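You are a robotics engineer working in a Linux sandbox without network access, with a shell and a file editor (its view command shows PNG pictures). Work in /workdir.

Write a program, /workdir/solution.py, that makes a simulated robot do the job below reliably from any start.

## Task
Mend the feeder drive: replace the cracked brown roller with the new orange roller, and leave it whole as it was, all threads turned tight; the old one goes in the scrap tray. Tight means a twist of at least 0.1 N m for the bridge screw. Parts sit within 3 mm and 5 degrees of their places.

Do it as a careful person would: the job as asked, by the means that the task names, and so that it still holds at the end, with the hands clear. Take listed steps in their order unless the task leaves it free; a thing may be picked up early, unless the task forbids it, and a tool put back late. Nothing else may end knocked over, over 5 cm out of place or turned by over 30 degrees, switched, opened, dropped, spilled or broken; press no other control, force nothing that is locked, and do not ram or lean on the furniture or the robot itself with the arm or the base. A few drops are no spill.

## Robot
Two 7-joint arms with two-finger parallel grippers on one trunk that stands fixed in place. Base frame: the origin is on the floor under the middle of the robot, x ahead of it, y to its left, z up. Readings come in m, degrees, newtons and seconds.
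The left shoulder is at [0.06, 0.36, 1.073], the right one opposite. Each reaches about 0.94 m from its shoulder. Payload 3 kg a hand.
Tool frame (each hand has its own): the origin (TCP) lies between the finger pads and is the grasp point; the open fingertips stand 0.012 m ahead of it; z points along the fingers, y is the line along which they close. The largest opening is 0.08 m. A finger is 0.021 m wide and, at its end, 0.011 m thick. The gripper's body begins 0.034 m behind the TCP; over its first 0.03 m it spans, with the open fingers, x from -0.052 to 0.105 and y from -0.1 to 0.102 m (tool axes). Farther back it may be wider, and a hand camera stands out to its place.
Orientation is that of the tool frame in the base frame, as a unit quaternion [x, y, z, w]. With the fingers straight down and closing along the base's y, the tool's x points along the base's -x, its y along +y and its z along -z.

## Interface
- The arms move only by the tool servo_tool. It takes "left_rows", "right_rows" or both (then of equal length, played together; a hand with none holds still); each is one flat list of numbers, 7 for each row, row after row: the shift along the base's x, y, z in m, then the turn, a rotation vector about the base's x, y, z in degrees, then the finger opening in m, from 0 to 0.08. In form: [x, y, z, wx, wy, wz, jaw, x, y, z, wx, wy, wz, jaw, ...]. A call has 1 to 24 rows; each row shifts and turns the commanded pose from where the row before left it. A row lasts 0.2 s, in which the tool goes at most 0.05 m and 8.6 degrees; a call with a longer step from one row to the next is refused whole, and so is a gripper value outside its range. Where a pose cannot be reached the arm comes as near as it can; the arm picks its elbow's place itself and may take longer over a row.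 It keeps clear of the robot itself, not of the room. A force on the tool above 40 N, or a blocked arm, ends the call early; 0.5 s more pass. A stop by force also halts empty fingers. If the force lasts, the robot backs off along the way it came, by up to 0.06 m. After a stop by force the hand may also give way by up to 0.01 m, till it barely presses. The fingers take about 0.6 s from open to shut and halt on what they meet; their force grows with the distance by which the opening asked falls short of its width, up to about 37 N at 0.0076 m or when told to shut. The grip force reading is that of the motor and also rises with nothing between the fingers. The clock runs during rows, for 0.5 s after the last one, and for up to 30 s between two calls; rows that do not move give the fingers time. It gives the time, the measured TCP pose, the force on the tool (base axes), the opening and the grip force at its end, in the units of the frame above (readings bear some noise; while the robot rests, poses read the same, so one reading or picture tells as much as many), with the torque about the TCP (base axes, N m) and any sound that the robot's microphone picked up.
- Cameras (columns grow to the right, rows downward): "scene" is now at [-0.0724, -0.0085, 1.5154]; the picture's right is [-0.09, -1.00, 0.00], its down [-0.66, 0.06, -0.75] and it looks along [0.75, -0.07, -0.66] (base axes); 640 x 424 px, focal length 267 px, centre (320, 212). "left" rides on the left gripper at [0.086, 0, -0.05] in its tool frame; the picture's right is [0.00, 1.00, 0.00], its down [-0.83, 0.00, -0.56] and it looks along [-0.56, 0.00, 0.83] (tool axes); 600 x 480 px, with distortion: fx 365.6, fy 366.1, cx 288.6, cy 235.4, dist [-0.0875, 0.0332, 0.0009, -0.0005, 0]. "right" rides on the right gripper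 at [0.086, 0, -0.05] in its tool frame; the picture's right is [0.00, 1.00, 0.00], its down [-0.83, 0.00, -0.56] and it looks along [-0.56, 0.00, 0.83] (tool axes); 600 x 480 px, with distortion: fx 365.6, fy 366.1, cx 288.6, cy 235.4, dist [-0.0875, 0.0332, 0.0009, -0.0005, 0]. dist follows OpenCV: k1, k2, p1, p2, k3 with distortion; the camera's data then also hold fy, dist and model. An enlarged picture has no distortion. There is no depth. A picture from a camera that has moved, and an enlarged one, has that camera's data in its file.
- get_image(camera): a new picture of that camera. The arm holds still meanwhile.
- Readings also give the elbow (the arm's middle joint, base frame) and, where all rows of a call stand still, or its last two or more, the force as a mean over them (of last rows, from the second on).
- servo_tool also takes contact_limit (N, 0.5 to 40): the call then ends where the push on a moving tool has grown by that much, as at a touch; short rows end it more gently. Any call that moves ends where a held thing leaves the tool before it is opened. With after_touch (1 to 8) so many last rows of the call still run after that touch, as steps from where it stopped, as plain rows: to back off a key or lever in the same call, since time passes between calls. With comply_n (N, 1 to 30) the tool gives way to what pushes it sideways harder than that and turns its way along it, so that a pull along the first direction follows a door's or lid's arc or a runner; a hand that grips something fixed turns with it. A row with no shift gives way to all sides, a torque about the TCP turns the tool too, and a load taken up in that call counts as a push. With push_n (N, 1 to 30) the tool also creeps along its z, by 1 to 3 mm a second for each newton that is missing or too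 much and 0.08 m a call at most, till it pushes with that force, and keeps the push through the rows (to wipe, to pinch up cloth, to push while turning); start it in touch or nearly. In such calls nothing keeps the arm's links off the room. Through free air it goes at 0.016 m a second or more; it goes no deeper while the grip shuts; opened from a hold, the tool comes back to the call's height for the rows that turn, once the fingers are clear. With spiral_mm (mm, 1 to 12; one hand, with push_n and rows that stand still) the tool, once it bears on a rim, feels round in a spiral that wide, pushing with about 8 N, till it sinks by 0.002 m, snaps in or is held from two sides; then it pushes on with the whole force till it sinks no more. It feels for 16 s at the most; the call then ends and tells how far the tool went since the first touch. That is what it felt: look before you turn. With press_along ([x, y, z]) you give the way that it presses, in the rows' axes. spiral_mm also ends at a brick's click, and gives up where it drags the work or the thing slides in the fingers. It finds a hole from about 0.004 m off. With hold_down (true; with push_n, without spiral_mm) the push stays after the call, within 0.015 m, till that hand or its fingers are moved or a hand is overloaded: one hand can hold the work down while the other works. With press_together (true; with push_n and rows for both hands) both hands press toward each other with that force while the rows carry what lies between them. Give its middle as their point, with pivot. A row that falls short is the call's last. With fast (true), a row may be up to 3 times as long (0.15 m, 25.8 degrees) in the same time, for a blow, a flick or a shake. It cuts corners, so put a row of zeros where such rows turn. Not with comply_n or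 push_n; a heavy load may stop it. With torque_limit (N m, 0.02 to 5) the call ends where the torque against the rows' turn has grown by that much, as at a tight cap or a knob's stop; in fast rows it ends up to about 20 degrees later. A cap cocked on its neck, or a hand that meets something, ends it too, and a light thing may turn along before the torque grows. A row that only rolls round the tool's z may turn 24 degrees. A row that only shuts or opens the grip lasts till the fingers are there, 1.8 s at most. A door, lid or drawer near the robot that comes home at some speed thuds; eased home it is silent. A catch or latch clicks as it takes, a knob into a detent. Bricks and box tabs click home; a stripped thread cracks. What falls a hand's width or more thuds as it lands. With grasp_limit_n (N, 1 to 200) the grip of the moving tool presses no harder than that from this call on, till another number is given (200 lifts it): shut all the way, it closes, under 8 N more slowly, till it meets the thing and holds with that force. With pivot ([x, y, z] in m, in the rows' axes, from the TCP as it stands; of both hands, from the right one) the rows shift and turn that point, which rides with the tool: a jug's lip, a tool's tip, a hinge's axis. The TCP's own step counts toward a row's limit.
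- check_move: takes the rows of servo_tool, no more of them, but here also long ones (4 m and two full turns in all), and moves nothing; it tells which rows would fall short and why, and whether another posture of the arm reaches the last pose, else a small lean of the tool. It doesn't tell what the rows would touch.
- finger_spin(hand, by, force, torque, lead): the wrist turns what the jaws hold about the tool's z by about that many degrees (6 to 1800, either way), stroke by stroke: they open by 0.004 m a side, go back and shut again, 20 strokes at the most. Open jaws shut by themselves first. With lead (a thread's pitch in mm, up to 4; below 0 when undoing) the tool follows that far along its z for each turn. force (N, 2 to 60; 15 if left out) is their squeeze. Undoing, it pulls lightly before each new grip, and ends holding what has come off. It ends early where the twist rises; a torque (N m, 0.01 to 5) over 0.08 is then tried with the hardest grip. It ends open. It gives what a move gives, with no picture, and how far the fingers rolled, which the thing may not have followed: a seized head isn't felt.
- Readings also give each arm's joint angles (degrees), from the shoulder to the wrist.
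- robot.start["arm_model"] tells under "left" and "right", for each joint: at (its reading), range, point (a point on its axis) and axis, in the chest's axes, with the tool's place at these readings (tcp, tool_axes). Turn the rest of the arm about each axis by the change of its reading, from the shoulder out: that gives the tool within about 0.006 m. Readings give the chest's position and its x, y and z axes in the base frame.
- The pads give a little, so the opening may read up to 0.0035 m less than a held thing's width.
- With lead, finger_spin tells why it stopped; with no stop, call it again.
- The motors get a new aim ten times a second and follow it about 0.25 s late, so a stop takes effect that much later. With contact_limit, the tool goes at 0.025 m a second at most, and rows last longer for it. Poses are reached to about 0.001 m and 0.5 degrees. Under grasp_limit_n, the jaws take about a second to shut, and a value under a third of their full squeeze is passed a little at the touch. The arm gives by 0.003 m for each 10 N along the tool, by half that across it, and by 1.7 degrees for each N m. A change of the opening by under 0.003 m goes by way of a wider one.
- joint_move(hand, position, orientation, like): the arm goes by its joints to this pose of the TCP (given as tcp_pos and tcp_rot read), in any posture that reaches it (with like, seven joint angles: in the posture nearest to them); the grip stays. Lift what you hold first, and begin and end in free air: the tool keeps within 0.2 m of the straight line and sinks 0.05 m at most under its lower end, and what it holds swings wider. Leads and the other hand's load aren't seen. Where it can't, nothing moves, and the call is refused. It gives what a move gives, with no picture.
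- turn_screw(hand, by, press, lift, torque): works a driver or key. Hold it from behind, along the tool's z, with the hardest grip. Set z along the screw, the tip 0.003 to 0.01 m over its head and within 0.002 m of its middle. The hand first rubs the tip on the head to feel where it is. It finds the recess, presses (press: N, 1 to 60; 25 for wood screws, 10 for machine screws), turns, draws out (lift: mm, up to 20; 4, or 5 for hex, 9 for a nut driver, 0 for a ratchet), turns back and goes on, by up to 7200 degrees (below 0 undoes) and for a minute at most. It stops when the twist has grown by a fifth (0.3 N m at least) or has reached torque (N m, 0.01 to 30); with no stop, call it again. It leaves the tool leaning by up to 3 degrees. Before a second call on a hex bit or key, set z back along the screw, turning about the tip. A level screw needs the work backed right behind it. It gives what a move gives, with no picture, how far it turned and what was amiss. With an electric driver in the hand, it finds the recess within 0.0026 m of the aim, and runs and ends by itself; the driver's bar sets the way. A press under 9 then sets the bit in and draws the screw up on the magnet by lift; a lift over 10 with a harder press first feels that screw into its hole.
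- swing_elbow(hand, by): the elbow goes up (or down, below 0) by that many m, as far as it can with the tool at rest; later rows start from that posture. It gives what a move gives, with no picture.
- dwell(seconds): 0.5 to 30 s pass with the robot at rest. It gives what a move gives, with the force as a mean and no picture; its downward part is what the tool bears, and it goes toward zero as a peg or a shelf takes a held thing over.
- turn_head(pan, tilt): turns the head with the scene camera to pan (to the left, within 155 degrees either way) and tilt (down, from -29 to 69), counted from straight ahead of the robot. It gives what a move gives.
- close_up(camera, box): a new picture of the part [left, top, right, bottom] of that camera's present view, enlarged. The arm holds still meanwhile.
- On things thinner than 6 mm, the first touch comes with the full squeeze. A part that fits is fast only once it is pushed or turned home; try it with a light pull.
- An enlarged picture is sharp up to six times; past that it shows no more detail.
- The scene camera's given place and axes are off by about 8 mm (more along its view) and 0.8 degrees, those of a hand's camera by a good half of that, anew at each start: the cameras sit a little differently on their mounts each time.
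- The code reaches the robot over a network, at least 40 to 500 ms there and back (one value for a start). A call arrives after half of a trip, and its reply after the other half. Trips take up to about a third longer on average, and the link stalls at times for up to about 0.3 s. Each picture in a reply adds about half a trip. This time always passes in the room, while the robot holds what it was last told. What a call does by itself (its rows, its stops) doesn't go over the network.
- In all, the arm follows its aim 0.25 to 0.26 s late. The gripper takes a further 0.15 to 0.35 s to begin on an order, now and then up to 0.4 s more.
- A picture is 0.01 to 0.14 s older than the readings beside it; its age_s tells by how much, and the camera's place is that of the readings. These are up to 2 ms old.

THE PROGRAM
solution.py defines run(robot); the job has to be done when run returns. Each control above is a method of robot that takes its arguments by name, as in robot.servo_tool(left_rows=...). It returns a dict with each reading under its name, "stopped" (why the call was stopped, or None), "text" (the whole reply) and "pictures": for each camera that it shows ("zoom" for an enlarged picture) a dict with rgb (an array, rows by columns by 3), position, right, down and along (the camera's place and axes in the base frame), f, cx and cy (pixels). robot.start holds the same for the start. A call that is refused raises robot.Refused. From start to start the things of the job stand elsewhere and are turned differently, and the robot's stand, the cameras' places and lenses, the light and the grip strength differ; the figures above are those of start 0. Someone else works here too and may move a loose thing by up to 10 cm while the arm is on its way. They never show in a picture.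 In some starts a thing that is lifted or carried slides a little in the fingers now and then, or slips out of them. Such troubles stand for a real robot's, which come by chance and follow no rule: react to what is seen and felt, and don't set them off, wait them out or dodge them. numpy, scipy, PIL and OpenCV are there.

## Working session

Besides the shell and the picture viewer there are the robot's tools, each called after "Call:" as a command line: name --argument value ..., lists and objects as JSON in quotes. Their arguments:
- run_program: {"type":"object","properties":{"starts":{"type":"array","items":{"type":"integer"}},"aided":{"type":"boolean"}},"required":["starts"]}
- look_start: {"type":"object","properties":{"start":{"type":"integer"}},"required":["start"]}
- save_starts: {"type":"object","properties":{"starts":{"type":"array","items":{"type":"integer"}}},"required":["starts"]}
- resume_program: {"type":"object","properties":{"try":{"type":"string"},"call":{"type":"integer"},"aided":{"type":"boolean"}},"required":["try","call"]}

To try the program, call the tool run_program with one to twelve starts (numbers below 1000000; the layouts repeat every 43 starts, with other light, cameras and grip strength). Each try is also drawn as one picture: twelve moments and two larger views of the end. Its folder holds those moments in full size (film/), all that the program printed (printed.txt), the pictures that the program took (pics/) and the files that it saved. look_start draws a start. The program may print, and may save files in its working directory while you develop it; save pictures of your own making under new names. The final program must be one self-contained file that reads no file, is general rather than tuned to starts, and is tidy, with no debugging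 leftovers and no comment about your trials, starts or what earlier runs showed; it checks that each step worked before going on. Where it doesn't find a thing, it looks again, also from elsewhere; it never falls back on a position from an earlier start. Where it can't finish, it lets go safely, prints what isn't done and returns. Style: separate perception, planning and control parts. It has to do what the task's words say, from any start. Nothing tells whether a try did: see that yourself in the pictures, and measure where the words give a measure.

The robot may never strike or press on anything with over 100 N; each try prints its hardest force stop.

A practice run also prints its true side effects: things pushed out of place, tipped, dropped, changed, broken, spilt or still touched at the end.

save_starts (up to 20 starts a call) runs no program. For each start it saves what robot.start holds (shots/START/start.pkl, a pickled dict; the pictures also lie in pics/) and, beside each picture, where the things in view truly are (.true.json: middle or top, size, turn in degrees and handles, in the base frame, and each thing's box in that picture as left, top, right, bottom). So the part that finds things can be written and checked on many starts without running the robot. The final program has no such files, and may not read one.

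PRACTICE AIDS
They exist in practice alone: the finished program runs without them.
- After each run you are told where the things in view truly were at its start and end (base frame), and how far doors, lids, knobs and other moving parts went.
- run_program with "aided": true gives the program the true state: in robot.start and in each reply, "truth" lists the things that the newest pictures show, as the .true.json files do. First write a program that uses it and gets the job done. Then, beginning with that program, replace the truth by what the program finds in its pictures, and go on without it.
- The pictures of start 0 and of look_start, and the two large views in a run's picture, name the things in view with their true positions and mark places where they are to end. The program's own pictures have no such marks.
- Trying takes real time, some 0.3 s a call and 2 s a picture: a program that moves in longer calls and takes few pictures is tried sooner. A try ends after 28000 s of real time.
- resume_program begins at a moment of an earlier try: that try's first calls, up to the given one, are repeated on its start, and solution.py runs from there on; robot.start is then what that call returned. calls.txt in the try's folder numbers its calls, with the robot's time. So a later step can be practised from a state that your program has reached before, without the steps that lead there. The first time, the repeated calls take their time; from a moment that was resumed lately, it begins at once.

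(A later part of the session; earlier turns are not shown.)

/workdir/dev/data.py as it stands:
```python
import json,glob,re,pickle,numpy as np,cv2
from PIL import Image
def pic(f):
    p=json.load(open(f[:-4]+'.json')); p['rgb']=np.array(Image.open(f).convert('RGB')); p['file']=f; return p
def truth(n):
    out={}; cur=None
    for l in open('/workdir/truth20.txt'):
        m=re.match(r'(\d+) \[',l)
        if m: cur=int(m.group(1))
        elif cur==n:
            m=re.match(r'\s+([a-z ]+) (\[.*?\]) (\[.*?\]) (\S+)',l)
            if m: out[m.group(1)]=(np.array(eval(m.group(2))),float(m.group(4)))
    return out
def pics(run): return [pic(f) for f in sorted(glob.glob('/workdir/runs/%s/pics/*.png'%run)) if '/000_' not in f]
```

```bash
cd /workdir; wc -l src/* dev/debug.py dev/lib.py; cat src/1_geometry.py src/2_things.py
```

```text
   89 src/1_geometry.py
   54 src/2_things.py
  369 src/3_perception.py
  152 src/4_planning.py
  163 src/5_control.py
  429 src/6_job.py
   54 dev/debug.py
   21 dev/lib.py
 1331 total
"""Mend the feeder drive: swap its cracked roller for the new one.

The fingers undo and run in the two bridge screws, which ride in the bridge while it is off; the screwdriver
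tightens them. Lengths are in metres and angles in degrees; a pose is a 4 x 4 matrix.
"""
from dataclasses import dataclass
from functools import cached_property

import cv2
import numpy as np
from numpy.linalg import inv, norm
from scipy.ndimage import distance_transform_edt, gaussian_filter1d
from scipy.optimize import least_squares
from scipy.spatial import ConvexHull
from scipy.spatial.transform import Rotation


# ======================================================================================================================
# Geometry
# ======================================================================================================================

def pose(position=(0, 0, 0), rotation=np.eye(3)):
    matrix = np.eye(4)
    matrix[:3, :3], matrix[:3, 3] = rotation, position
    return matrix


def turn(axis, angle):
    return Rotation.from_euler(axis, angle, degrees=True).as_matrix()


def flat(position, yaw=0):
    return pose(position, turn("z", yaw))


def twist(step):
    return pose(step[:3], Rotation.from_rotvec(step[3:], degrees=True).as_matrix())


def raised(frame, height):
    return pose((0, 0, height)) @ frame


def apply(frame, points):
    return np.asarray(points, float) @ frame[:3, :3].T + frame[:3, 3]


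def heading(vector):
    return np.degrees(np.arctan2(vector[1], vector[0]))


def yaw_of(frame):
    return heading(frame[:, 0])


def tilt_of(frame):
    return np.degrees(np.arccos(min(1, abs(frame[2, 2]))))


def levelled(frame):
    return flat(frame[:3, 3], yaw_of(frame))


def wrap(angle, middle=0, period=360):
    return (angle - middle + period / 2) % period + middle - period / 2


def align(source, target):
    """The smallest rotation that turns one direction into another."""
    return Rotation.align_vectors([target], [source])[0].as_matrix()


def grid(xs, ys, zs):
    return np.array([(x, y, z) for x in np.ravel(xs) for y in np.ravel(ys) for z in np.ravel(zs)], float)


def rectangle(xs, ys, z):
    return grid(xs, ys, z)[[0, 2, 3, 1]]


def circle(radius, centre=(0, 0, 0), count=32):
    angles = np.linspace(0, 2 * np.pi, count, endpoint=False)
    return radius * np.c_[np.cos(angles), np.sin(angles), np.zeros(count)] + centre


def cylinder(radius, bottom, top):
    return np.vstack([circle(radius, (0, 0, bottom)), circle(radius, (0, 0, top))])


# ======================================================================================================================
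# The things: a thing's frame lies in the middle of its underside
# ======================================================================================================================

BENCH = 0.74
AREA = ((0.45, 1.1), (-0.62, 0.52))


@dataclass(eq=False)
class Thing:
    name: str
    top: np.ndarray  # points that cover it from above
    colour: str = ""


@dataclass(eq=False, kw_only=True)
class Part(Thing):
    """A thing that sits on the drive's pins."""
    height: float
    seat: np.ndarray  # its pose on the drive
    grip: float  # height of the grasp point over its underside
    width: float  # the opening while it is held
    jaw: float  # the opening that fits round it on its seat
    radius: float = 0
    core: float = 0  # radius of a ring's bush or bore


def slab(length, width, height):
    return grid(np.arange(-length / 2, length / 2 + 1e-6, 0.002), np.arange(-width / 2, width / 2 + 1e-6, 0.002), height)


def disc(radius, height):
    points = slab(2 * radius, 2 * radius, height)
    return points[norm(points[:, :2], axis=1) <= radius]


PLATE_TOP, PIN_TOP, BRIDGE_TOP, HEAD_TOP = 0.016, 0.055, 0.051, 0.056
ROLLER_PIN, SCREWS, PITCH = 0.0225, (0.07, -0.07), 0.001
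HOLDER_TOP, DRIVER_TOP, DRIVER_GRIP = 0.07, 0.209, 0.183

DRIVE = Thing("feeder drive", np.vstack([slab(0.22, 0.11, PLATE_TOP), slab(0.21, 0.05, PIN_TOP), slab(0.02, 0.03, 0.068)]))
TRAY = Thing("scrap tray", slab(0.13, 0.1, 0.03), "red")
HOLDER = Thing("holder", disc(0.04, HOLDER_TOP))
DRIVER = Thing("screwdriver", np.vstack([HOLDER.top, disc(0.018, DRIVER_TOP)]), "yellow")
BRIDGE = Part("bridge", slab(0.164, 0.024, 0.021), height=0.021, seat=flat((0, 0, 0.047)),
              grip=0.0205, width=0.0153, jaw=0.03)
SPACER = Part("spacer", disc(0.01, 0.009), "yellow", height=0.009, seat=flat((ROLLER_PIN, 0, 0.037)),
              grip=0.0135, width=0.0186, jaw=0.032, radius=0.01, core=0.0043)
OLD_ROLLER, NEW_ROLLER = (
    Part(name, disc(0.018, 0.018), colour, height=0.018, seat=flat((ROLLER_PIN, 0, 0.019), 65),
         grip=0.017, width=0.035, jaw=0.046, radius=0.018, core=0.009)
    for name, colour in (("cracked roller", "brown"), ("new roller", "orange")))
```

```bash
cd /workdir; cat src/3_perception.py
```

```text
# ======================================================================================================================
# Perception
# ======================================================================================================================

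class View:
    """A picture with the model of the camera that took it."""

    def __init__(self, picture, frame=None):
        axes = Rotation.from_matrix(np.column_stack([picture[key] for key in ("right", "down", "along")]))
        self.frame = pose(picture["position"], axes.as_matrix()) if frame is None else frame
        self.image = picture["rgb"].astype(np.float32)
        self.size = np.array(self.image.shape[1::-1])
        self.focal = np.array([picture["f"], picture.get("fy", picture["f"])])
        self.centre = np.array([picture["cx"], picture["cy"]])
        self.distortion = np.array(picture.get("dist", np.zeros(5)), float)
        self.clear = np.ones(self.image.shape[:2], np.uint8)

    def mask_fingers(self, tool, gap):
        for side in (1, -1):
            pad = grid((-0.0105, 0.0105), (0, 0.011), (0.012, -0.008))
            shank = np.vstack([grid((-0.0105, 0.0105), (0.004, 0.015), -0.004), grid((-0.012, 0.012), (0.006, 0.032), -0.045)])
            for body in (pad, shank):
                pixels = self.project(apply(tool, (body + (0, gap / 2, 0)) * (1, side, 1)))
                cv2.fillConvexPoly(self.clear, cv2.convexHull(pixels.astype(np.int32)), 0)

    def project(self, points):
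        local = apply(inv(self.frame), points)
        x, y = np.moveaxis(local[..., :2] / np.maximum(local[..., 2:], 0.01), -1, 0)
        k1, k2, p1, p2, k3 = self.distortion
        r2 = np.minimum(x * x + y * y, 4)
        gain = 1 + r2 * (k1 + r2 * (k2 + r2 * k3))
        bent = [x * gain + 2 * p1 * x * y + p2 * (r2 + 2 * x * x), y * gain + 2 * p2 * x * y + p1 * (r2 + 2 * y * y)]
        return np.stack(bent, -1) * self.focal + self.centre

    def ray(self, pixel):
        bent = (np.asarray(pixel, float) - self.centre) / self.focal
        straight = cv2.undistortPoints(bent.reshape(1, 1, 2), np.eye(3), self.distortion).ravel()
        return self.frame[:3, :3] @ np.r_[straight, 1]

    def sees(self, points, border=8):
        pixels = self.project(points)
        inside = np.all((pixels > border) & (pixels < self.size - border), axis=-1)
        column, row = np.clip(pixels, 0, self.size - 1).astype(int).T
        return inside & (self.clear[row, column] > 0)

    def sample(self, pixels, image=None):
        pixels = np.clip(pixels - 0.5, -9, 9999).astype(np.float32)
        return cv2.remap(self.image if image is None else image, pixels[..., 0], pixels[..., 1], cv2.INTER_CUBIC)

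    @cached_property
    def features(self):
        """Maps of brightness, of edge strength and of each colour, free of the camera's colour cast."""
        smooth = cv2.GaussianBlur(self.image, (0, 0), 0.8)
        greys = smooth[np.ptp(smooth, axis=2) < 0.3 * smooth.max(axis=2)]
        tint = np.median(greys[greys.sum(axis=1) >= np.median(greys.sum(axis=1))], axis=0)
        red, green, blue = np.moveaxis(smooth / tint, 2, 0)
        total = red + green + blue + 0.1
        redness, yellowness, light = (red - green) / total, (green - blue) / total, np.log(total / 3.1)
        strength, hue = np.hypot(redness, yellowness), np.degrees(np.arctan2(yellowness, redness))
        maps = {"light": light, "dark": light < -1, "redness": redness,
                "edge": np.minimum(np.hypot(*np.gradient(light)), 0.06) / 0.06,
                "red": (strength > 0.17) & (hue > -25) & (hue < 12),
                "orange": (strength > 0.26) & (hue > 13) & (hue < 47),
                "yellow": (strength > 0.13) & (hue > 48) & (hue < 95),
                "brown": (strength > 0.08) & (strength < 0.28) & (hue > -10) & (hue < 40) & (light < -0.3)}
        return {name: values.astype(np.float32) * self.clear for name, values in maps.items()}


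# ---- Coarse search. A clue says that a feature is higher at some points of a thing than at others, and by how much.

def line(start, end, count=9):
    return np.linspace(start, end, count)


def clues_for(thing):
    if thing is DRIVE:
        beside = line((-0.08, -0.031, PLATE_TOP), (0.085, -0.03, PLATE_TOP))
        rim = np.vstack([line((-0.1, -0.051, PLATE_TOP), (0.1, -0.051, PLATE_TOP), 3), beside,
                         line((0.1, -0.04, PLATE_TOP), (0.1, 0.04, PLATE_TOP), 5)])
        surround = np.vstack([line((-0.1, -0.075, 0), (0.1, -0.075, 0)), line((0.13, -0.04, 0), (0.13, 0.04, 0), 5)])
        white = line((-0.074, -0.044, PLATE_TOP), (-0.006, -0.044, PLATE_TOP))
        red = line((0.041, -0.043, PLATE_TOP), (0.079, -0.043, PLATE_TOP))
        return [("light", white, beside, 0.6), ("light", surround, rim, 0.6), ("redness", red, beside[5:], 0.17),
                ("redness", red, line((0.041, -0.064, PLATE_TOP), (0.079, -0.064, PLATE_TOP)), 0.17)]
    if thing is TRAY:
        return [("red", grid(np.linspace(-0.058, 0.058, 7), np.linspace(-0.043, 0.043, 5), 0.02),
                 np.vstack([grid((-0.08, 0.08), np.linspace(-0.04, 0.04, 5), 0.02),
                            grid(np.linspace(-0.05, 0.05, 5), (-0.065, 0.065), 0.02)]), 0.9)]
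    if thing is DRIVER:
        return [("yellow", circle(0.009, (0, 0, 0.195), 8), circle(0.035, (0, 0, 0.195), 8), 0.9),
                ("dark", circle(0.005, (0, 0, 0.15), 8), circle(0.035, (0, 0, 0.15), 8), 0.7)]
    if thing is BRIDGE:
        along = np.r_[np.linspace(-0.08, -0.02, 10), np.linspace(0.02, 0.08, 10)]
        return [("dark", slab(0.008, 0.012, 0.018), circle(0.035, (0, 0, 0.01), 12), 0.9),
                ("edge", grid(along, (-0.012, 0.012), 0.003), grid(along, (-0.024, 0.024), 0), 0.5)]
    middle = (0, 0, 0.75 * thing.height)
    return [(thing.colour, circle(0.75 * thing.radius, middle, 12), circle(1.9 * thing.radius, middle, 12), 0.9)]


def search(view, clues, area, yaws=(0,), level=BENCH, step=0.003):
    """The level pose within an area that meets the clues best, and how well: about 1 where the thing is."""
    margin = int(max(norm(points[:, :2], axis=1).max() for clue in clues for points in clue[1:3]) / step) + 1
    xs, ys = (np.arange(low - margin * step, high + margin * step, step) for low, high in area)
    layers = {}

    def mean_at(feature, points, yaw):
        key = feature, points[0, 2]
        if key not in layers:
            pixels = view.project(grid(xs, ys, level + key[1])).reshape(len(xs), len(ys), 2)
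            layers[key] = cv2.GaussianBlur(view.sample(pixels, view.features[feature]), (0, 0), 0.6)
        cells = np.rint(points @ turn("z", yaw).T / step).astype(int) + margin
        rows, columns = len(xs) - 2 * margin, len(ys) - 2 * margin
        return sum(layers[key][i:i + rows, j:j + columns] for i, j, _ in cells) / len(cells)

    best, found = -1, None
    for yaw in yaws:
        met = [np.clip((mean_at(feature, high, yaw) - mean_at(feature, low, yaw)) / full, 0, 1.5)
               for feature, high, low, full in clues]
        score = cv2.GaussianBlur(np.prod(met, axis=0) ** (1 / len(met)), (0, 0), 0.6)
        if score.max() > best:
            i, j = np.unravel_index(score.argmax(), score.shape)
            best, found = score.max(), flat((xs[i + margin], ys[j + margin], level), yaw)
    return found, best


def around(frame, span):
    return [(value - span, value + span) for value in frame[:2, 3]]


def spot(view, thing, area=AREA, level=BENCH):
    """Where a thing stands, to a few millimetres of what the camera tells, or None."""
    yaws = {DRIVE: range(-180, 180, 4), TRAY: range(-180, 0, 10), BRIDGE: range(-180, 0, 3)}.get(thing, (0,))
    found, score = search(view, clues_for(thing), area, yaws, level, 0.002 if thing in (BRIDGE, SPACER) else 0.003)
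    return found if score > 0.5 else None


# ---- Fine fit. An edge is a row: a point, the direction there, and the colour by which the inner side stands out.

TINTS = {"light": np.full(3, 1 / 3), "dark": np.full(3, -1 / 3), "any": np.zeros(3),
         "red": np.array([1, -0.5, -0.5]), "brown": np.array([1, -0.5, -0.5]),
         "orange": np.array([1, -0.2, -0.8]), "yellow": np.array([0.5, 0.5, -1])}


def edge(start, end, tint, spacing=0.004):
    step = np.subtract(end, start)
    count = max(1, round(norm(step) / spacing))
    points = start + np.outer((np.arange(count) + 0.5) / count, step)
    return np.hstack([points, np.tile(np.r_[step / norm(step), TINTS[tint]], (count, 1))])


def loop(corners, tint, spacing=0.004):
    """The edges of a polygon that runs counter-clockwise."""
    return np.vstack([edge(start, end, tint, spacing) for start, end in zip(corners, np.roll(corners, -1, axis=0))])


def outline(view, frame, points, tint, spacing=0.003):
    """The silhouette of a convex body."""
    return loop(points[ConvexHull(view.project(apply(frame, points))).vertices[::-1]], tint, spacing)


def averted(view, frame, edges, margin=0):
    """For the edges of a top face: whether the wall below is turned away from the camera."""
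    camera = apply(inv(frame), view.frame[:3, 3])
    return np.sum((camera - edges[:, :3]) * np.cross(edges[:, 3:6], (0, 0, 1)), axis=1) < margin


def drive_edges(view, frame, closed):
    plate = loop(rectangle((-0.11, 0.11), (-0.055, 0.055), 0.0145), "dark", 0.011)
    edges = [loop(rectangle((-0.08, 0), (-0.0494, -0.0382), PLATE_TOP), "light"),
             loop(rectangle((0.035, 0.085), (-0.0498, -0.0358), PLATE_TOP), "red"), plate[averted(view, frame, plate)]]
    if closed:
        bridge = loop(rectangle((-0.082, 0.082), (-0.012, 0.012), BRIDGE_TOP), "light", 0.006)
        edges.append(bridge[averted(view, frame, bridge, 0.04)])
    else:
        edges += [loop(circle(0.0025, (u, 0, 0.047), 10), "dark") for u in SCREWS]
    return np.vstack(edges)


def knob_edges(view, frame):
    return outline(view, frame, grid((-0.0074, 0.0074), (-0.0105, 0.0105), (0.004, 0.019)), "dark", 0.001)


def part_edges(view, frame, part):
    if part is not BRIDGE:
        return np.vstack([outline(view, frame, cylinder(part.radius, 0, part.height), part.colour),
                          loop(circle(part.core, (0, 0, part.height), 20), "any")])
    face = loop(rectangle((-0.082, 0.082), (-0.012, 0.012), 0.004), "any", 0.003)
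    face[~averted(view, frame, face), 6:] = TINTS["light"]
    return np.vstack([face[np.abs(face[:, 0]) > 0.015], knob_edges(view, frame)])


def pad_edges(gap):
    """The outer edges of the two finger pads, in the tool's frame."""
    edges = []
    for side in (1, -1):
        sides = [((0.0086, 0.0027, 0.01084), (0.0086, 0.0077, 0.01084)), ((0.0086, 0.0094, 0.0095), (0.0087, 0.0094, -0.0035)),
                 ((0.0073, 0.008, -0.0048), (-0.0067, 0.008, -0.0048)), ((-0.0081, 0.0067, -0.0048), (-0.0081, 0.0033, -0.0048))]
        for ends in sides:
            ends = (np.array(ends) + (0, gap / 2, 0)) * (1, side, 1)
            edges.append(edge(*ends[::-side], "dark", 0.0013))
    return np.vstack(edges)


def in_picture(view, frame, edges):
    """The edges' pixels and their outward normals."""
    pixels = view.project(apply(frame, edges[:, :3]))
    along = view.project(apply(frame, edges[:, :3] + 1e-4 * edges[:, 3:6])) - pixels
    return pixels, along[:, ::-1] * (-1, 1) / norm(along, axis=1, keepdims=True)


def contrast(steps, edges):
    return np.where(edges[:, 6:].any(axis=1), np.sum(steps * edges[:, 6:], axis=-1), np.abs(steps).mean(axis=-1))


def best_shift(view, frame, edges, freedom):
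    """The shift, along the first two free axes and in units of their freedom, that meets the most edges."""
    pixels, normals = in_picture(view, frame, edges)
    axes = np.flatnonzero(freedom[:3] > 0.001)[:2]
    flows = np.array([in_picture(view, frame @ pose(np.eye(3)[axis] * freedom[axis]), edges)[0] - pixels for axis in axes])
    ranges = [np.linspace(-1, 1, 2 * int(min(30, norm(flow, axis=1).mean() / 1.5)) + 3) for flow in flows]
    shifts = np.stack(np.meshgrid(*ranges), -1).reshape(-1, len(axes))
    inner, outer = (view.sample(pixels + np.tensordot(shifts, flows, 1) + normals * side) for side in (-1.5, 1.5))
    return shifts[np.clip(contrast(inner - outer, edges), -20, 20).sum(axis=1).argmax()] @ np.eye(6)[axes]


def trace(view, frame, edges, reach):
    """For each edge the strongest step within reach across it: its pixel, the normal, and whether there is one."""
    pixels, normals = in_picture(view, frame, edges)
    offsets = np.arange(-reach - 2, reach + 2.01, 0.5)
    across = pixels + normals * offsets[:, None, None]
    profile = sum(view.sample(across + normals[:, ::-1] * (side, -side)) for side in (-1, 0, 1)) / 3
    steps = contrast(-2 * gaussian_filter1d(profile, 1.2, axis=0, order=1), edges)
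    peak = steps[4:-4].argmax(axis=0) + 4
    before, top, after = (steps[peak + side, np.arange(len(edges))] for side in (-1, 0, 1))
    offset = offsets[peak] + 0.5 * np.clip(0.5 * (before - after) / np.minimum(before - 2 * top + after, -1e-6), -1, 1)
    return pixels + normals * offset[:, None], normals, (top > 3) & (peak > 4) & (peak < len(offsets) - 5)


def fit(view, guess, edges, freedom):
    """Fits edges to a picture. Returns the pose and the share of the edges that lie on a step in the picture.

    freedom is how far the guess may be off, along and about its own three axes.
    """
    edges = edges[view.sees(apply(guess, edges[:, :3]))]
    if len(edges) < 20:
        return guess, 0
    freedom = np.array(freedom)
    change = best_shift(view, guess, edges, freedom)
    for reach in (8, 5, 3, 2, 2):
        pixels, normals, found = trace(view, guess @ twist(change * freedom), edges, reach)
        scale = max(0.25, reach / 6 - 0.2)

        def distances(values):
            offsets = view.project(apply(guess @ twist(values * freedom), edges[:, :3])) - pixels
            return np.sum(offsets * normals, axis=1)[found]

        def misfit(values):
            apart = distances(values) / scale
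            return np.r_[np.sign(apart) * np.sqrt(np.log1p(apart ** 2)), values]

        change = least_squares(misfit, change, method="lm").x
    return guess @ twist(change * freedom), np.sum(np.abs(distances(change)) < 0.8) / len(edges)


def fit_drive(view, guess, closed, tilt=0.1):
    found, share = fit(view, guess, drive_edges(view, guess, closed), (0.012, 0.012, 0.01, tilt, tilt, 2.5))
    return found if share > 0.45 else None


def fit_lying(view, part, guess, least=0.45):
    """The pose of a part that lies level at the height of the guess, or None."""
    freedom = (0.006, 0.006, 1e-5, 1e-3, 1e-3, 3 if part is BRIDGE else 1e-3)
    found, share = fit(view, guess, part_edges(view, guess, part), freedom)
    return found if share > least else None


def fit_held(view, part, tool, held):
    """A held part's pose in the tool's frame, or None. Of the bridge only the knob shows well, and so only its height."""
    freedom = (1e-5, 3e-4, 0.008, 1e-3, 1e-3, 1e-3) if part is BRIDGE else (0.008, 1e-5, 0.008, 1e-3, 5, 1e-3)
    for _ in range(2):
        edges = knob_edges(view, tool @ held) if part is BRIDGE else part_edges(view, tool @ held, part)
        edges[:, :3], edges[:, 3:6] = apply(held, edges[:, :3]), edges[:, 3:6] @ held[:3, :3].T
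        found, share = fit(view, tool, edges, freedom)
        held = inv(tool) @ found @ held
    return held if share > 0.3 else None


def fit_cap(view, guess):
    """Where the standing screwdriver's yellow cap is, or None."""
    cap = np.vstack([cylinder(0.0148, 0.183, 0.203), circle(0.011, (0, 0, DRIVER_TOP))])
    found, share = fit(view, guess, outline(view, guess, cap, "yellow"), (0.006, 0.006, 1e-5, 1e-3, 1e-3, 1e-3))
    return found if share > 0.2 else None


def tip_pixel(view, guess):
    """The pixel of the held screwdriver's dark tip, which shows over bare bench at the top of its shaft, or None."""
    millimetre = 0.001 * view.focal[0] / apply(inv(view.frame), guess)[2]
    light = view.features["light"]
    blurred, apart = cv2.blur(light, (int(3 * millimetre),) * 2), int(6 * millimetre)
    beside = np.min([np.roll(blurred, shift, axis) for shift, axis in ((apart, 1), (-apart, 1), (apart, 0))], axis=0)
    darker = (beside - blurred)[apart:-apart, apart:-apart]
    row, column = np.unravel_index(darker.argmax(), darker.shape)
    tip = light[row:row + 2 * apart, column:column + 2 * apart] < blurred[row + apart, column + apart] + darker.max() / 2
    top = np.argmax(tip.sum(axis=1) > 2.5 * millimetre)
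    columns = np.nonzero(tip[top + int(1.5 * millimetre):top + int(4 * millimetre)])[1]
    if darker.max() < 0.3 or not columns.size:
        return None
    return np.array([column + columns.mean() + 0.5, row + top - 0.2 * millimetre])


def fit_pads(view, tool, gap):
    found, share = fit(view, tool, pad_edges(gap), (0.012, 0.012, 0.005, 1e-3, 1e-3, 0.6))
    return found if share > 0.45 else None


def find_drive(view, guess, closed, tilt=0.1):
    found = fit_drive(view, guess, closed, tilt)
    if found is None:
        guess = spot(view, DRIVE, around(guess, 0.13))
        found = None if guess is None else fit_drive(view, guess, closed, tilt)
    return found


def find_lying(view, part, guess):
    """A part that lies level near a guess, on the bench or at the height of the drive's plate, or None."""
    for level in (BENCH, BENCH + PLATE_TOP):
        found = spot(view, part, around(guess, 0.12), level)
        found = None if found is None else fit_lying(view, part, found)
        if found is not None:
            return found
    return None


def is_seated(view, part, drive):
    seat = drive @ part.seat
    found = fit_lying(view, part, seat, 0.25)
    return found is not None and norm(found[:3, 3] - seat[:3, 3]) < 0.002


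# ---- The rest of the bench

CELL, NO_BENCH, LOW, TALL = 0.005, 0.001, 0.025, 0.27
CELLS = np.stack(np.meshgrid(*(np.arange(low, high, CELL) for low, high in AREA), [BENCH], indexing="ij"), -1)[:, :, 0]


def silhouettes(view, places):
    mask = np.zeros_like(view.clear)
    for thing, frame in places.items():
        body = apply(frame, np.vstack([thing.top, thing.top * (1, 1, 0)]))
        cv2.fillConvexPoly(mask, cv2.convexHull(view.project(body).astype(np.int32)), 1)
    return mask


def clutter(view, places):
    """For each cell the height of whatever stands there, apart from the things at these places."""
    known = cv2.dilate(silhouettes(view, places), np.ones((13, 13), np.uint8))
    smooth = cv2.morphologyEx(np.uint8(view.features["edge"] < 0.5), cv2.MORPH_OPEN, np.ones((3, 3), np.uint8))
    labels = cv2.connectedComponents(smooth, connectivity=4)[1]
    beside = cv2.dilate(known, np.ones((15, 15), np.uint8)) > known
    bench = labels == np.bincount(labels[beside & (labels > 0)]).argmax()
    bench &= np.abs(view.features["light"] - np.median(view.features["light"][bench])) < 0.35
    bench = cv2.morphologyEx(bench | known, cv2.MORPH_CLOSE, np.ones((5, 5), np.uint8))
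    bare = view.sample(view.project(CELLS), bench.astype(np.float32)) > 0.5
    standing = np.uint8(np.maximum.accumulate(bare, axis=0) & ~bare)
    standing = cv2.morphologyEx(standing, cv2.MORPH_OPEN, np.ones((3, 3), np.uint8))
    tall = cv2.morphologyEx(standing, cv2.MORPH_OPEN, cv2.getStructuringElement(cv2.MORPH_ELLIPSE, (17, 17)))
    return np.select([tall > 0, standing > 0, ~bare], [TALL, LOW, NO_BENCH], 0)
```

```bash
cd /workdir; cat src/4_planning.py src/5_control.py
```

```text
# ======================================================================================================================
# Planning
# ======================================================================================================================

DOWN = np.diag([-1.0, 1, -1])
SHOULDERS = {"left": np.array([0.06, 0.36]), "right": np.array([0.06, -0.36])}
HANDEDNESS = {"left": -1, "right": 1}
REACH = 0.76  # from the shoulder, for an upright hand with some bend left in the arm
WRIST = 0.21  # from the grasp point back to the wrist


def upright(position, yaw):
    return pose(position, turn("z", yaw) @ DOWN)


def hand_yaw(side, tool):
    """The hand's turn about the vertical, counted through the range that its wrist can roll."""
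    return wrap(heading(tool[:2, 1]) - 90, 80 * HANDEDNESS[side])


def grasp_of(part):
    """The tool's pose in the frame of a part that it holds."""
    return upright((0, 0, part.grip), 90)


def overreach(side, points):
    return norm(np.asarray(points)[..., :2] - SHOULDERS[side], axis=-1) - REACH


def leaned(side, tool):
    """The pose, tipped about the fingers' closing line as far as it takes to bring the wrist within reach."""
    for angle in sorted(range(-24, 25, 3), key=abs):
        tipped = tool @ pose(rotation=turn("y", angle))
        if overreach(side, apply(tipped, (0, 0, -WRIST))) < 0.023:
            return tipped
    return None


def glide(side, start, end, step):
    """Poses from one to another, each within a row's travel of the one before."""
    yaws = np.array([hand_yaw(side, tool) for tool in (start, end)])
    leans = np.array([Rotation.from_matrix(turn("z", -yaw) @ tool[:3, :3] @ DOWN).as_rotvec(degrees=True)
                      for yaw, tool in zip(yaws, (start, end))])
    count = int(max(norm(end[:3, 3] - start[:3, 3]) / step, (np.ptp(yaws) + norm(leans[1] - leans[0])) / 8.2)) + 1
    return [flat(weights @ [start[:3, 3], end[:3, 3]], weights @ yaws) @ twist(np.r_[0, 0, 0, weights @ leans]) @ pose(rotation=DOWN)
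            for weights in np.linspace((1, 0), (0, 1), count + 1)[1:]]


def at_height(tool, z):
    return raised(tool, z - tool[2, 3])


def axis_upright(tip, point, yaw):
    """The tool's pose that stands a held screwdriver upright with its tip on a point."""
    rotation = turn("z", yaw) @ DOWN @ align(tip, (0, 0, 1))
    return pose(point - rotation @ tip, rotation)


# A shape is a list of discs (x, y, z, radius) that cover a body from below.

def hand_shape(jaw):
    fingers = [(0, side * (jaw / 2 + out), z, radius) for side in (1, -1)
               for out, z, radius in ((0.005, 0.012, 0.012), (0.015, -0.012, 0.015))]
    return fingers + [(x, y, -0.034, radius) for x, y, radius in
                      ((0, 0, 0.052), (0, 0.065, 0.042), (0, -0.065, 0.042), (0.075, 0, 0.035))]


def footprint(thing, frame=np.eye(4)):
    length, width = thing.top[:, :2].max(axis=0)
    radius = min(width, 0.02)
    spots = grid(*(np.linspace(radius - half, half - radius, int(2 * (half - radius) / radius + 0.99) + 1)
                   for half in (length, width)), 0)
    return [(*point, radius) for point in apply(frame, spots)]


def cells_of(points):
    cells = np.rint((points[:, :2] - CELLS[0, 0, :2]) / CELL).astype(int)
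    return tuple(np.clip(cells, 0, np.array(CELLS.shape[:2]) - 1).T)


class Layout:
    """Where the things stand, and the room that this leaves."""

    def __init__(self):
        self.places = {}
        self.clutter = np.zeros(CELLS.shape[:2])

    def room(self, shape, frames, without=()):
        """For each pose of a shape, the least sideways gap to anything that stands as high."""
        heights, frames, gaps, distances = self.clutter.copy(), np.array(frames), [], {}
        for thing, frame in self.places.items():
            if thing not in without:
                points = apply(frame, thing.top)
                np.maximum.at(heights, cells_of(points), points[:, 2] - frame[2, 3])
        for *centre, radius in shape:
            points = frames[:, :3, :3] @ centre + frames[:, :3, 3]
            level = max(0, round(points[:, 2].min() - BENCH - 0.006, 3))
            if level not in distances:
                free = heights <= level
                distances[level] = np.ones(free.shape) if free.all() else distance_transform_edt(free, sampling=CELL)
            gaps.append(distances[level][cells_of(points)] - radius)
        return np.min(gaps, axis=0)

    def route(self, side, shape, start, end):
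        """The corners of a way to a pose: up, across just high enough to clear everything, and down."""
        for z in max(start[2, 3], end[2, 3]) + np.arange(0, 0.3, 0.015):
            corners = [at_height(start, z), at_height(end, z)]
            if self.room(shape, corners[:1] + glide(side, *corners, 0.01)).min() > 0.012:
                break
        return corners + [end]

    def roomiest(self, side, tools, jaw, without=()):
        """Of hand poses in order of liking, the first with room to spare or else the roomiest, leaned to be in reach."""
        tools = [tool for tool in (leaned(side, tool) for tool in tools) if tool is not None]
        if not tools:
            return None
        room = np.array([self.room(hand_shape(jaw), [tool], without)[0] for tool in tools])
        return tools[np.argmax(np.minimum(room, 0.02) - 2e-4 * np.array([tilt_of(tool) for tool in tools]))]

    def grasp(self, side, thing, height, jaw):
        """A hand pose at some height over a thing: along the bridge, or turned any way over another thing."""
        place = self.places[thing]
        yaws = yaw_of(place) + np.array([90, 270]) if thing is BRIDGE else np.arange(0, 360, 15)
        yaws = wrap(yaws * HANDEDNESS[side], 70)
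        yaws = sorted(yaws[(yaws > -70) & (yaws < 200)], key=lambda yaw: abs(yaw - 10))
        tools = [upright(apply(place, (0, 0, height)), yaw * HANDEDNESS[side]) for yaw in yaws]
        return self.roomiest(side, tools, jaw, [thing])

    def free_spot(self, shape, height, near, yaws, shared=False):
        """An upright pose of the right hand, close to a point, with room for its shape; if shared, in the left's reach too."""
        points = CELLS[::3, ::3].reshape(-1, 3)
        points = points[(overreach("right", points) < 0) & ((overreach("left", points) < 0.05) | (not shared))]
        tools = np.array([upright((0, 0, height), yaw) for yaw in yaws]).repeat(len(points), axis=0)
        tools[:, :3, 3] += np.tile(points, (len(yaws), 1))
        room = self.room(shape, tools)
        inland = distance_transform_edt(self.clutter != NO_BENCH, sampling=CELL)[cells_of(tools[:, :3, 3])]
        best = np.argmax(8 * np.minimum(room, 0.035) + 3 * np.minimum(inland, 0.08) - norm(tools[:, :2, 3] - near[:2], axis=1))
        return tools[best] if room[best] > 0.005 else None

    def work_place(self):
        """The nearest place for the drive where the right hand can reach both screws and spin round them."""
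        shifts = grid(*[np.arange(-0.14, 0.141, 0.01)] * 2, 0)
        drives = np.array([pose(shift) @ self.places[DRIVE] for shift in shifts])
        screws = drives[:, None, :3, :] @ np.array([(u, 0, 0, 1) for u in SCREWS])[:, :, None]
        spare = -overreach("right", screws[..., 0]).max(axis=1) + 0.015
        spin = self.room([(u, 0, BRIDGE_TOP + 0.046, 0.11) for u in SCREWS], drives, [DRIVE]) + 0.002
        ways = [[pose(shift * share) @ self.places[DRIVE] for shift in shifts] for share in np.linspace(0, 1, 8)]
        slide = np.array([self.room(footprint(DRIVE), way, [DRIVE]) for way in ways])
        slide = 0.015 + np.minimum(slide - np.minimum(slide[0], 0.015), 0).min(axis=0)
        return drives[np.argmax(20 * np.minimum(np.min([spare, spin, slide], axis=0), 0.015) - norm(shifts, axis=1))]


# ======================================================================================================================
# Control
# ======================================================================================================================

class Setback(Exception):
    """A step didn't work out. It may be tried again after a fresh look."""


def need(value, lack):
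    if value is None:
        raise Setback(lack)
    return value


class Hand:
    """One arm with its gripper and its camera."""

    def __init__(self, robot, side, layout):
        self.robot, self.side, self.layout = robot, side, layout
        self.reply = robot.start
        self.aim = self.measured
        self.jaw = min(0.08, self.gap)
        self.load, self.held = None, None  # the thing in the fingers, and its pose in the tool's frame
        self.mount = inv(self.aim) @ View(robot.start["pictures"][side]).frame
        self.register(robot.start["pictures"][side])

    # ---- Readings

    def reading(self, name):
        return np.array(self.reply[f"{self.side}_{name}"], float)

    @property
    def measured(self):
        return pose(self.reading("tcp_pos"), Rotation.from_quat(self.reading("tcp_rot")).as_matrix())

    @property
    def gap(self):
        return float(self.reading("finger_gap"))

    @property
    def height(self):
        return self.aim[2, 3] - BENCH

    @property
    def yaw(self):
        return hand_yaw(self.side, self.aim)

    @property
    def roll_range(self):
        """How far the wrist can still roll, clockwise and counter-clockwise as seen from above."""
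        low, high = self.robot.start["arm_model"][self.side]["range"][6]
        return self.reading("joint angles")[6] - np.array([high - 18, low + 18])

    # ---- The camera

    def register(self, picture):
        """Sets the camera's place on the hand by where the finger pads show in a picture."""
        pads = fit_pads(View(picture, self.mount), np.eye(4), self.gap)
        if pads is not None:
            self.mount = inv(pads) @ self.mount

    def picture(self):
        self.reply = self.robot.get_image(camera=self.side)
        self.check_load()
        self.aim = pose((self.aim[:3, 3] + self.measured[:3, 3]) / 2, self.measured[:3, :3])
        return self.reply["pictures"][self.side]

    def view_of(self, picture):
        view = View(picture, self.aim @ self.mount)
        view.mask_fingers(self.aim, self.gap)
        return view

    def look(self):
        return self.view_of(self.picture())

    def look_closely(self, point):
        middle = View(self.robot.start["pictures"][self.side], self.aim @ self.mount).project(point)
        box = np.r_[middle - (100, 80), middle + (100, 80)]
        return View(self.robot.close_up(camera=self.side, box=box.tolist())["pictures"]["zoom"], self.aim @ self.mount)

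    # ---- Motion

    def play(self, rows, **options):
        """Plays rows; tells whether they ran to their end."""
        for first in range(0, len(rows), 24):
            batch = np.array(rows[first:first + 24])
            self.reply = self.robot.servo_tool(**{f"{self.side}_rows": batch.ravel().tolist()}, **options)
            for row in batch:
                self.aim = pose(self.aim[:3, 3] + row[:3], twist(row[:6])[:3, :3] @ self.aim[:3, :3])
            yielded = options.keys() & {"comply_n", "push_n"} or "out of reach" in self.reply["text"]
            if yielded or self.reply["stopped"]:
                self.aim = self.measured
            self.check_load()
            if self.reply["stopped"]:
                return False
        return True

    def row(self, shift=(0, 0, 0), rotation=(0, 0, 0)):
        return np.r_[shift, rotation, self.jaw]

    def rows_between(self, start, end, step):
        poses = [start] + glide(self.side, start, end, step)
        return [self.row(after[:3, 3] - before[:3, 3],
                         Rotation.from_matrix(after[:3, :3] @ before[:3, :3].T).as_rotvec(degrees=True))
                for before, after in zip(poses, poses[1:])]

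    def rows_to_roll(self, angle, rise=0, step=24):
        count = int(abs(angle) / step) + 1
        return [self.row((0, 0, rise / count), (0, 0, angle / count))] * count

    def arrive(self, rows, target):
        if not self.play(rows):
            raise Setback(f"the {self.side} hand was stopped on its way")
        if norm(self.measured[:3, 3] - target[:3, 3]) > 0.01:
            raise Setback(f"the {self.side} hand can't get where it should")

    def move(self, target, step=0.02, rest=1):
        self.arrive(self.rows_between(self.aim, target, step) + [self.row()] * rest, target)

    def travel(self, target, jaw=None):
        """Goes to a pose in free air, over whatever is in the way."""
        jaw = self.jaw if jaw is None else jaw
        shape = hand_shape(max(jaw, self.gap))
        if self.load is not None:
            shape += [(*self.held[:3, 3], 0.01)] if self.load is DRIVER else footprint(self.load, self.held)
        up, across, down = self.layout.route(self.side, shape, self.aim, target)
        rows = self.rows_between(self.aim, up, 0.03) + [self.row()]
        self.jaw = jaw
        rows += self.rows_between(up, across, 0.03) + [self.row()] + self.rows_between(across, down, 0.025)
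        self.arrive(rows + [self.row()] * 2, target)

    def feel(self, target, force, step=0.004, **options):
        """Goes gently toward a pose; tells whether it met something on the way."""
        return not self.play(self.rows_between(self.aim, target, step), contact_limit=force, **options)

    def roll(self, angle, rise=0):
        self.arrive(self.rows_to_roll(angle, rise), raised(self.aim, rise))

    def park(self):
        self.travel(upright((0.45, -0.45 * HANDEDNESS[self.side], 1.08), 0))

    # ---- The fingers

    def grip(self, jaw):
        self.jaw = jaw
        self.play([self.row()] * 2)

    def pinch(self, thing, width):
        self.grip(0)
        if abs(self.gap - width) > 0.003:
            raise Setback(f"the fingers missed the {thing}")

    def release(self, jaw):
        self.load = None
        self.grip(jaw)

    def check_load(self):
        if self.load is not None and self.gap < 0.004:
            lost, self.load = self.load, None
            self.layout.places[lost] = flat((*self.aim[:2, 3], BENCH))
            raise Setback(f"the {lost.name} slipped out of the fingers")
```

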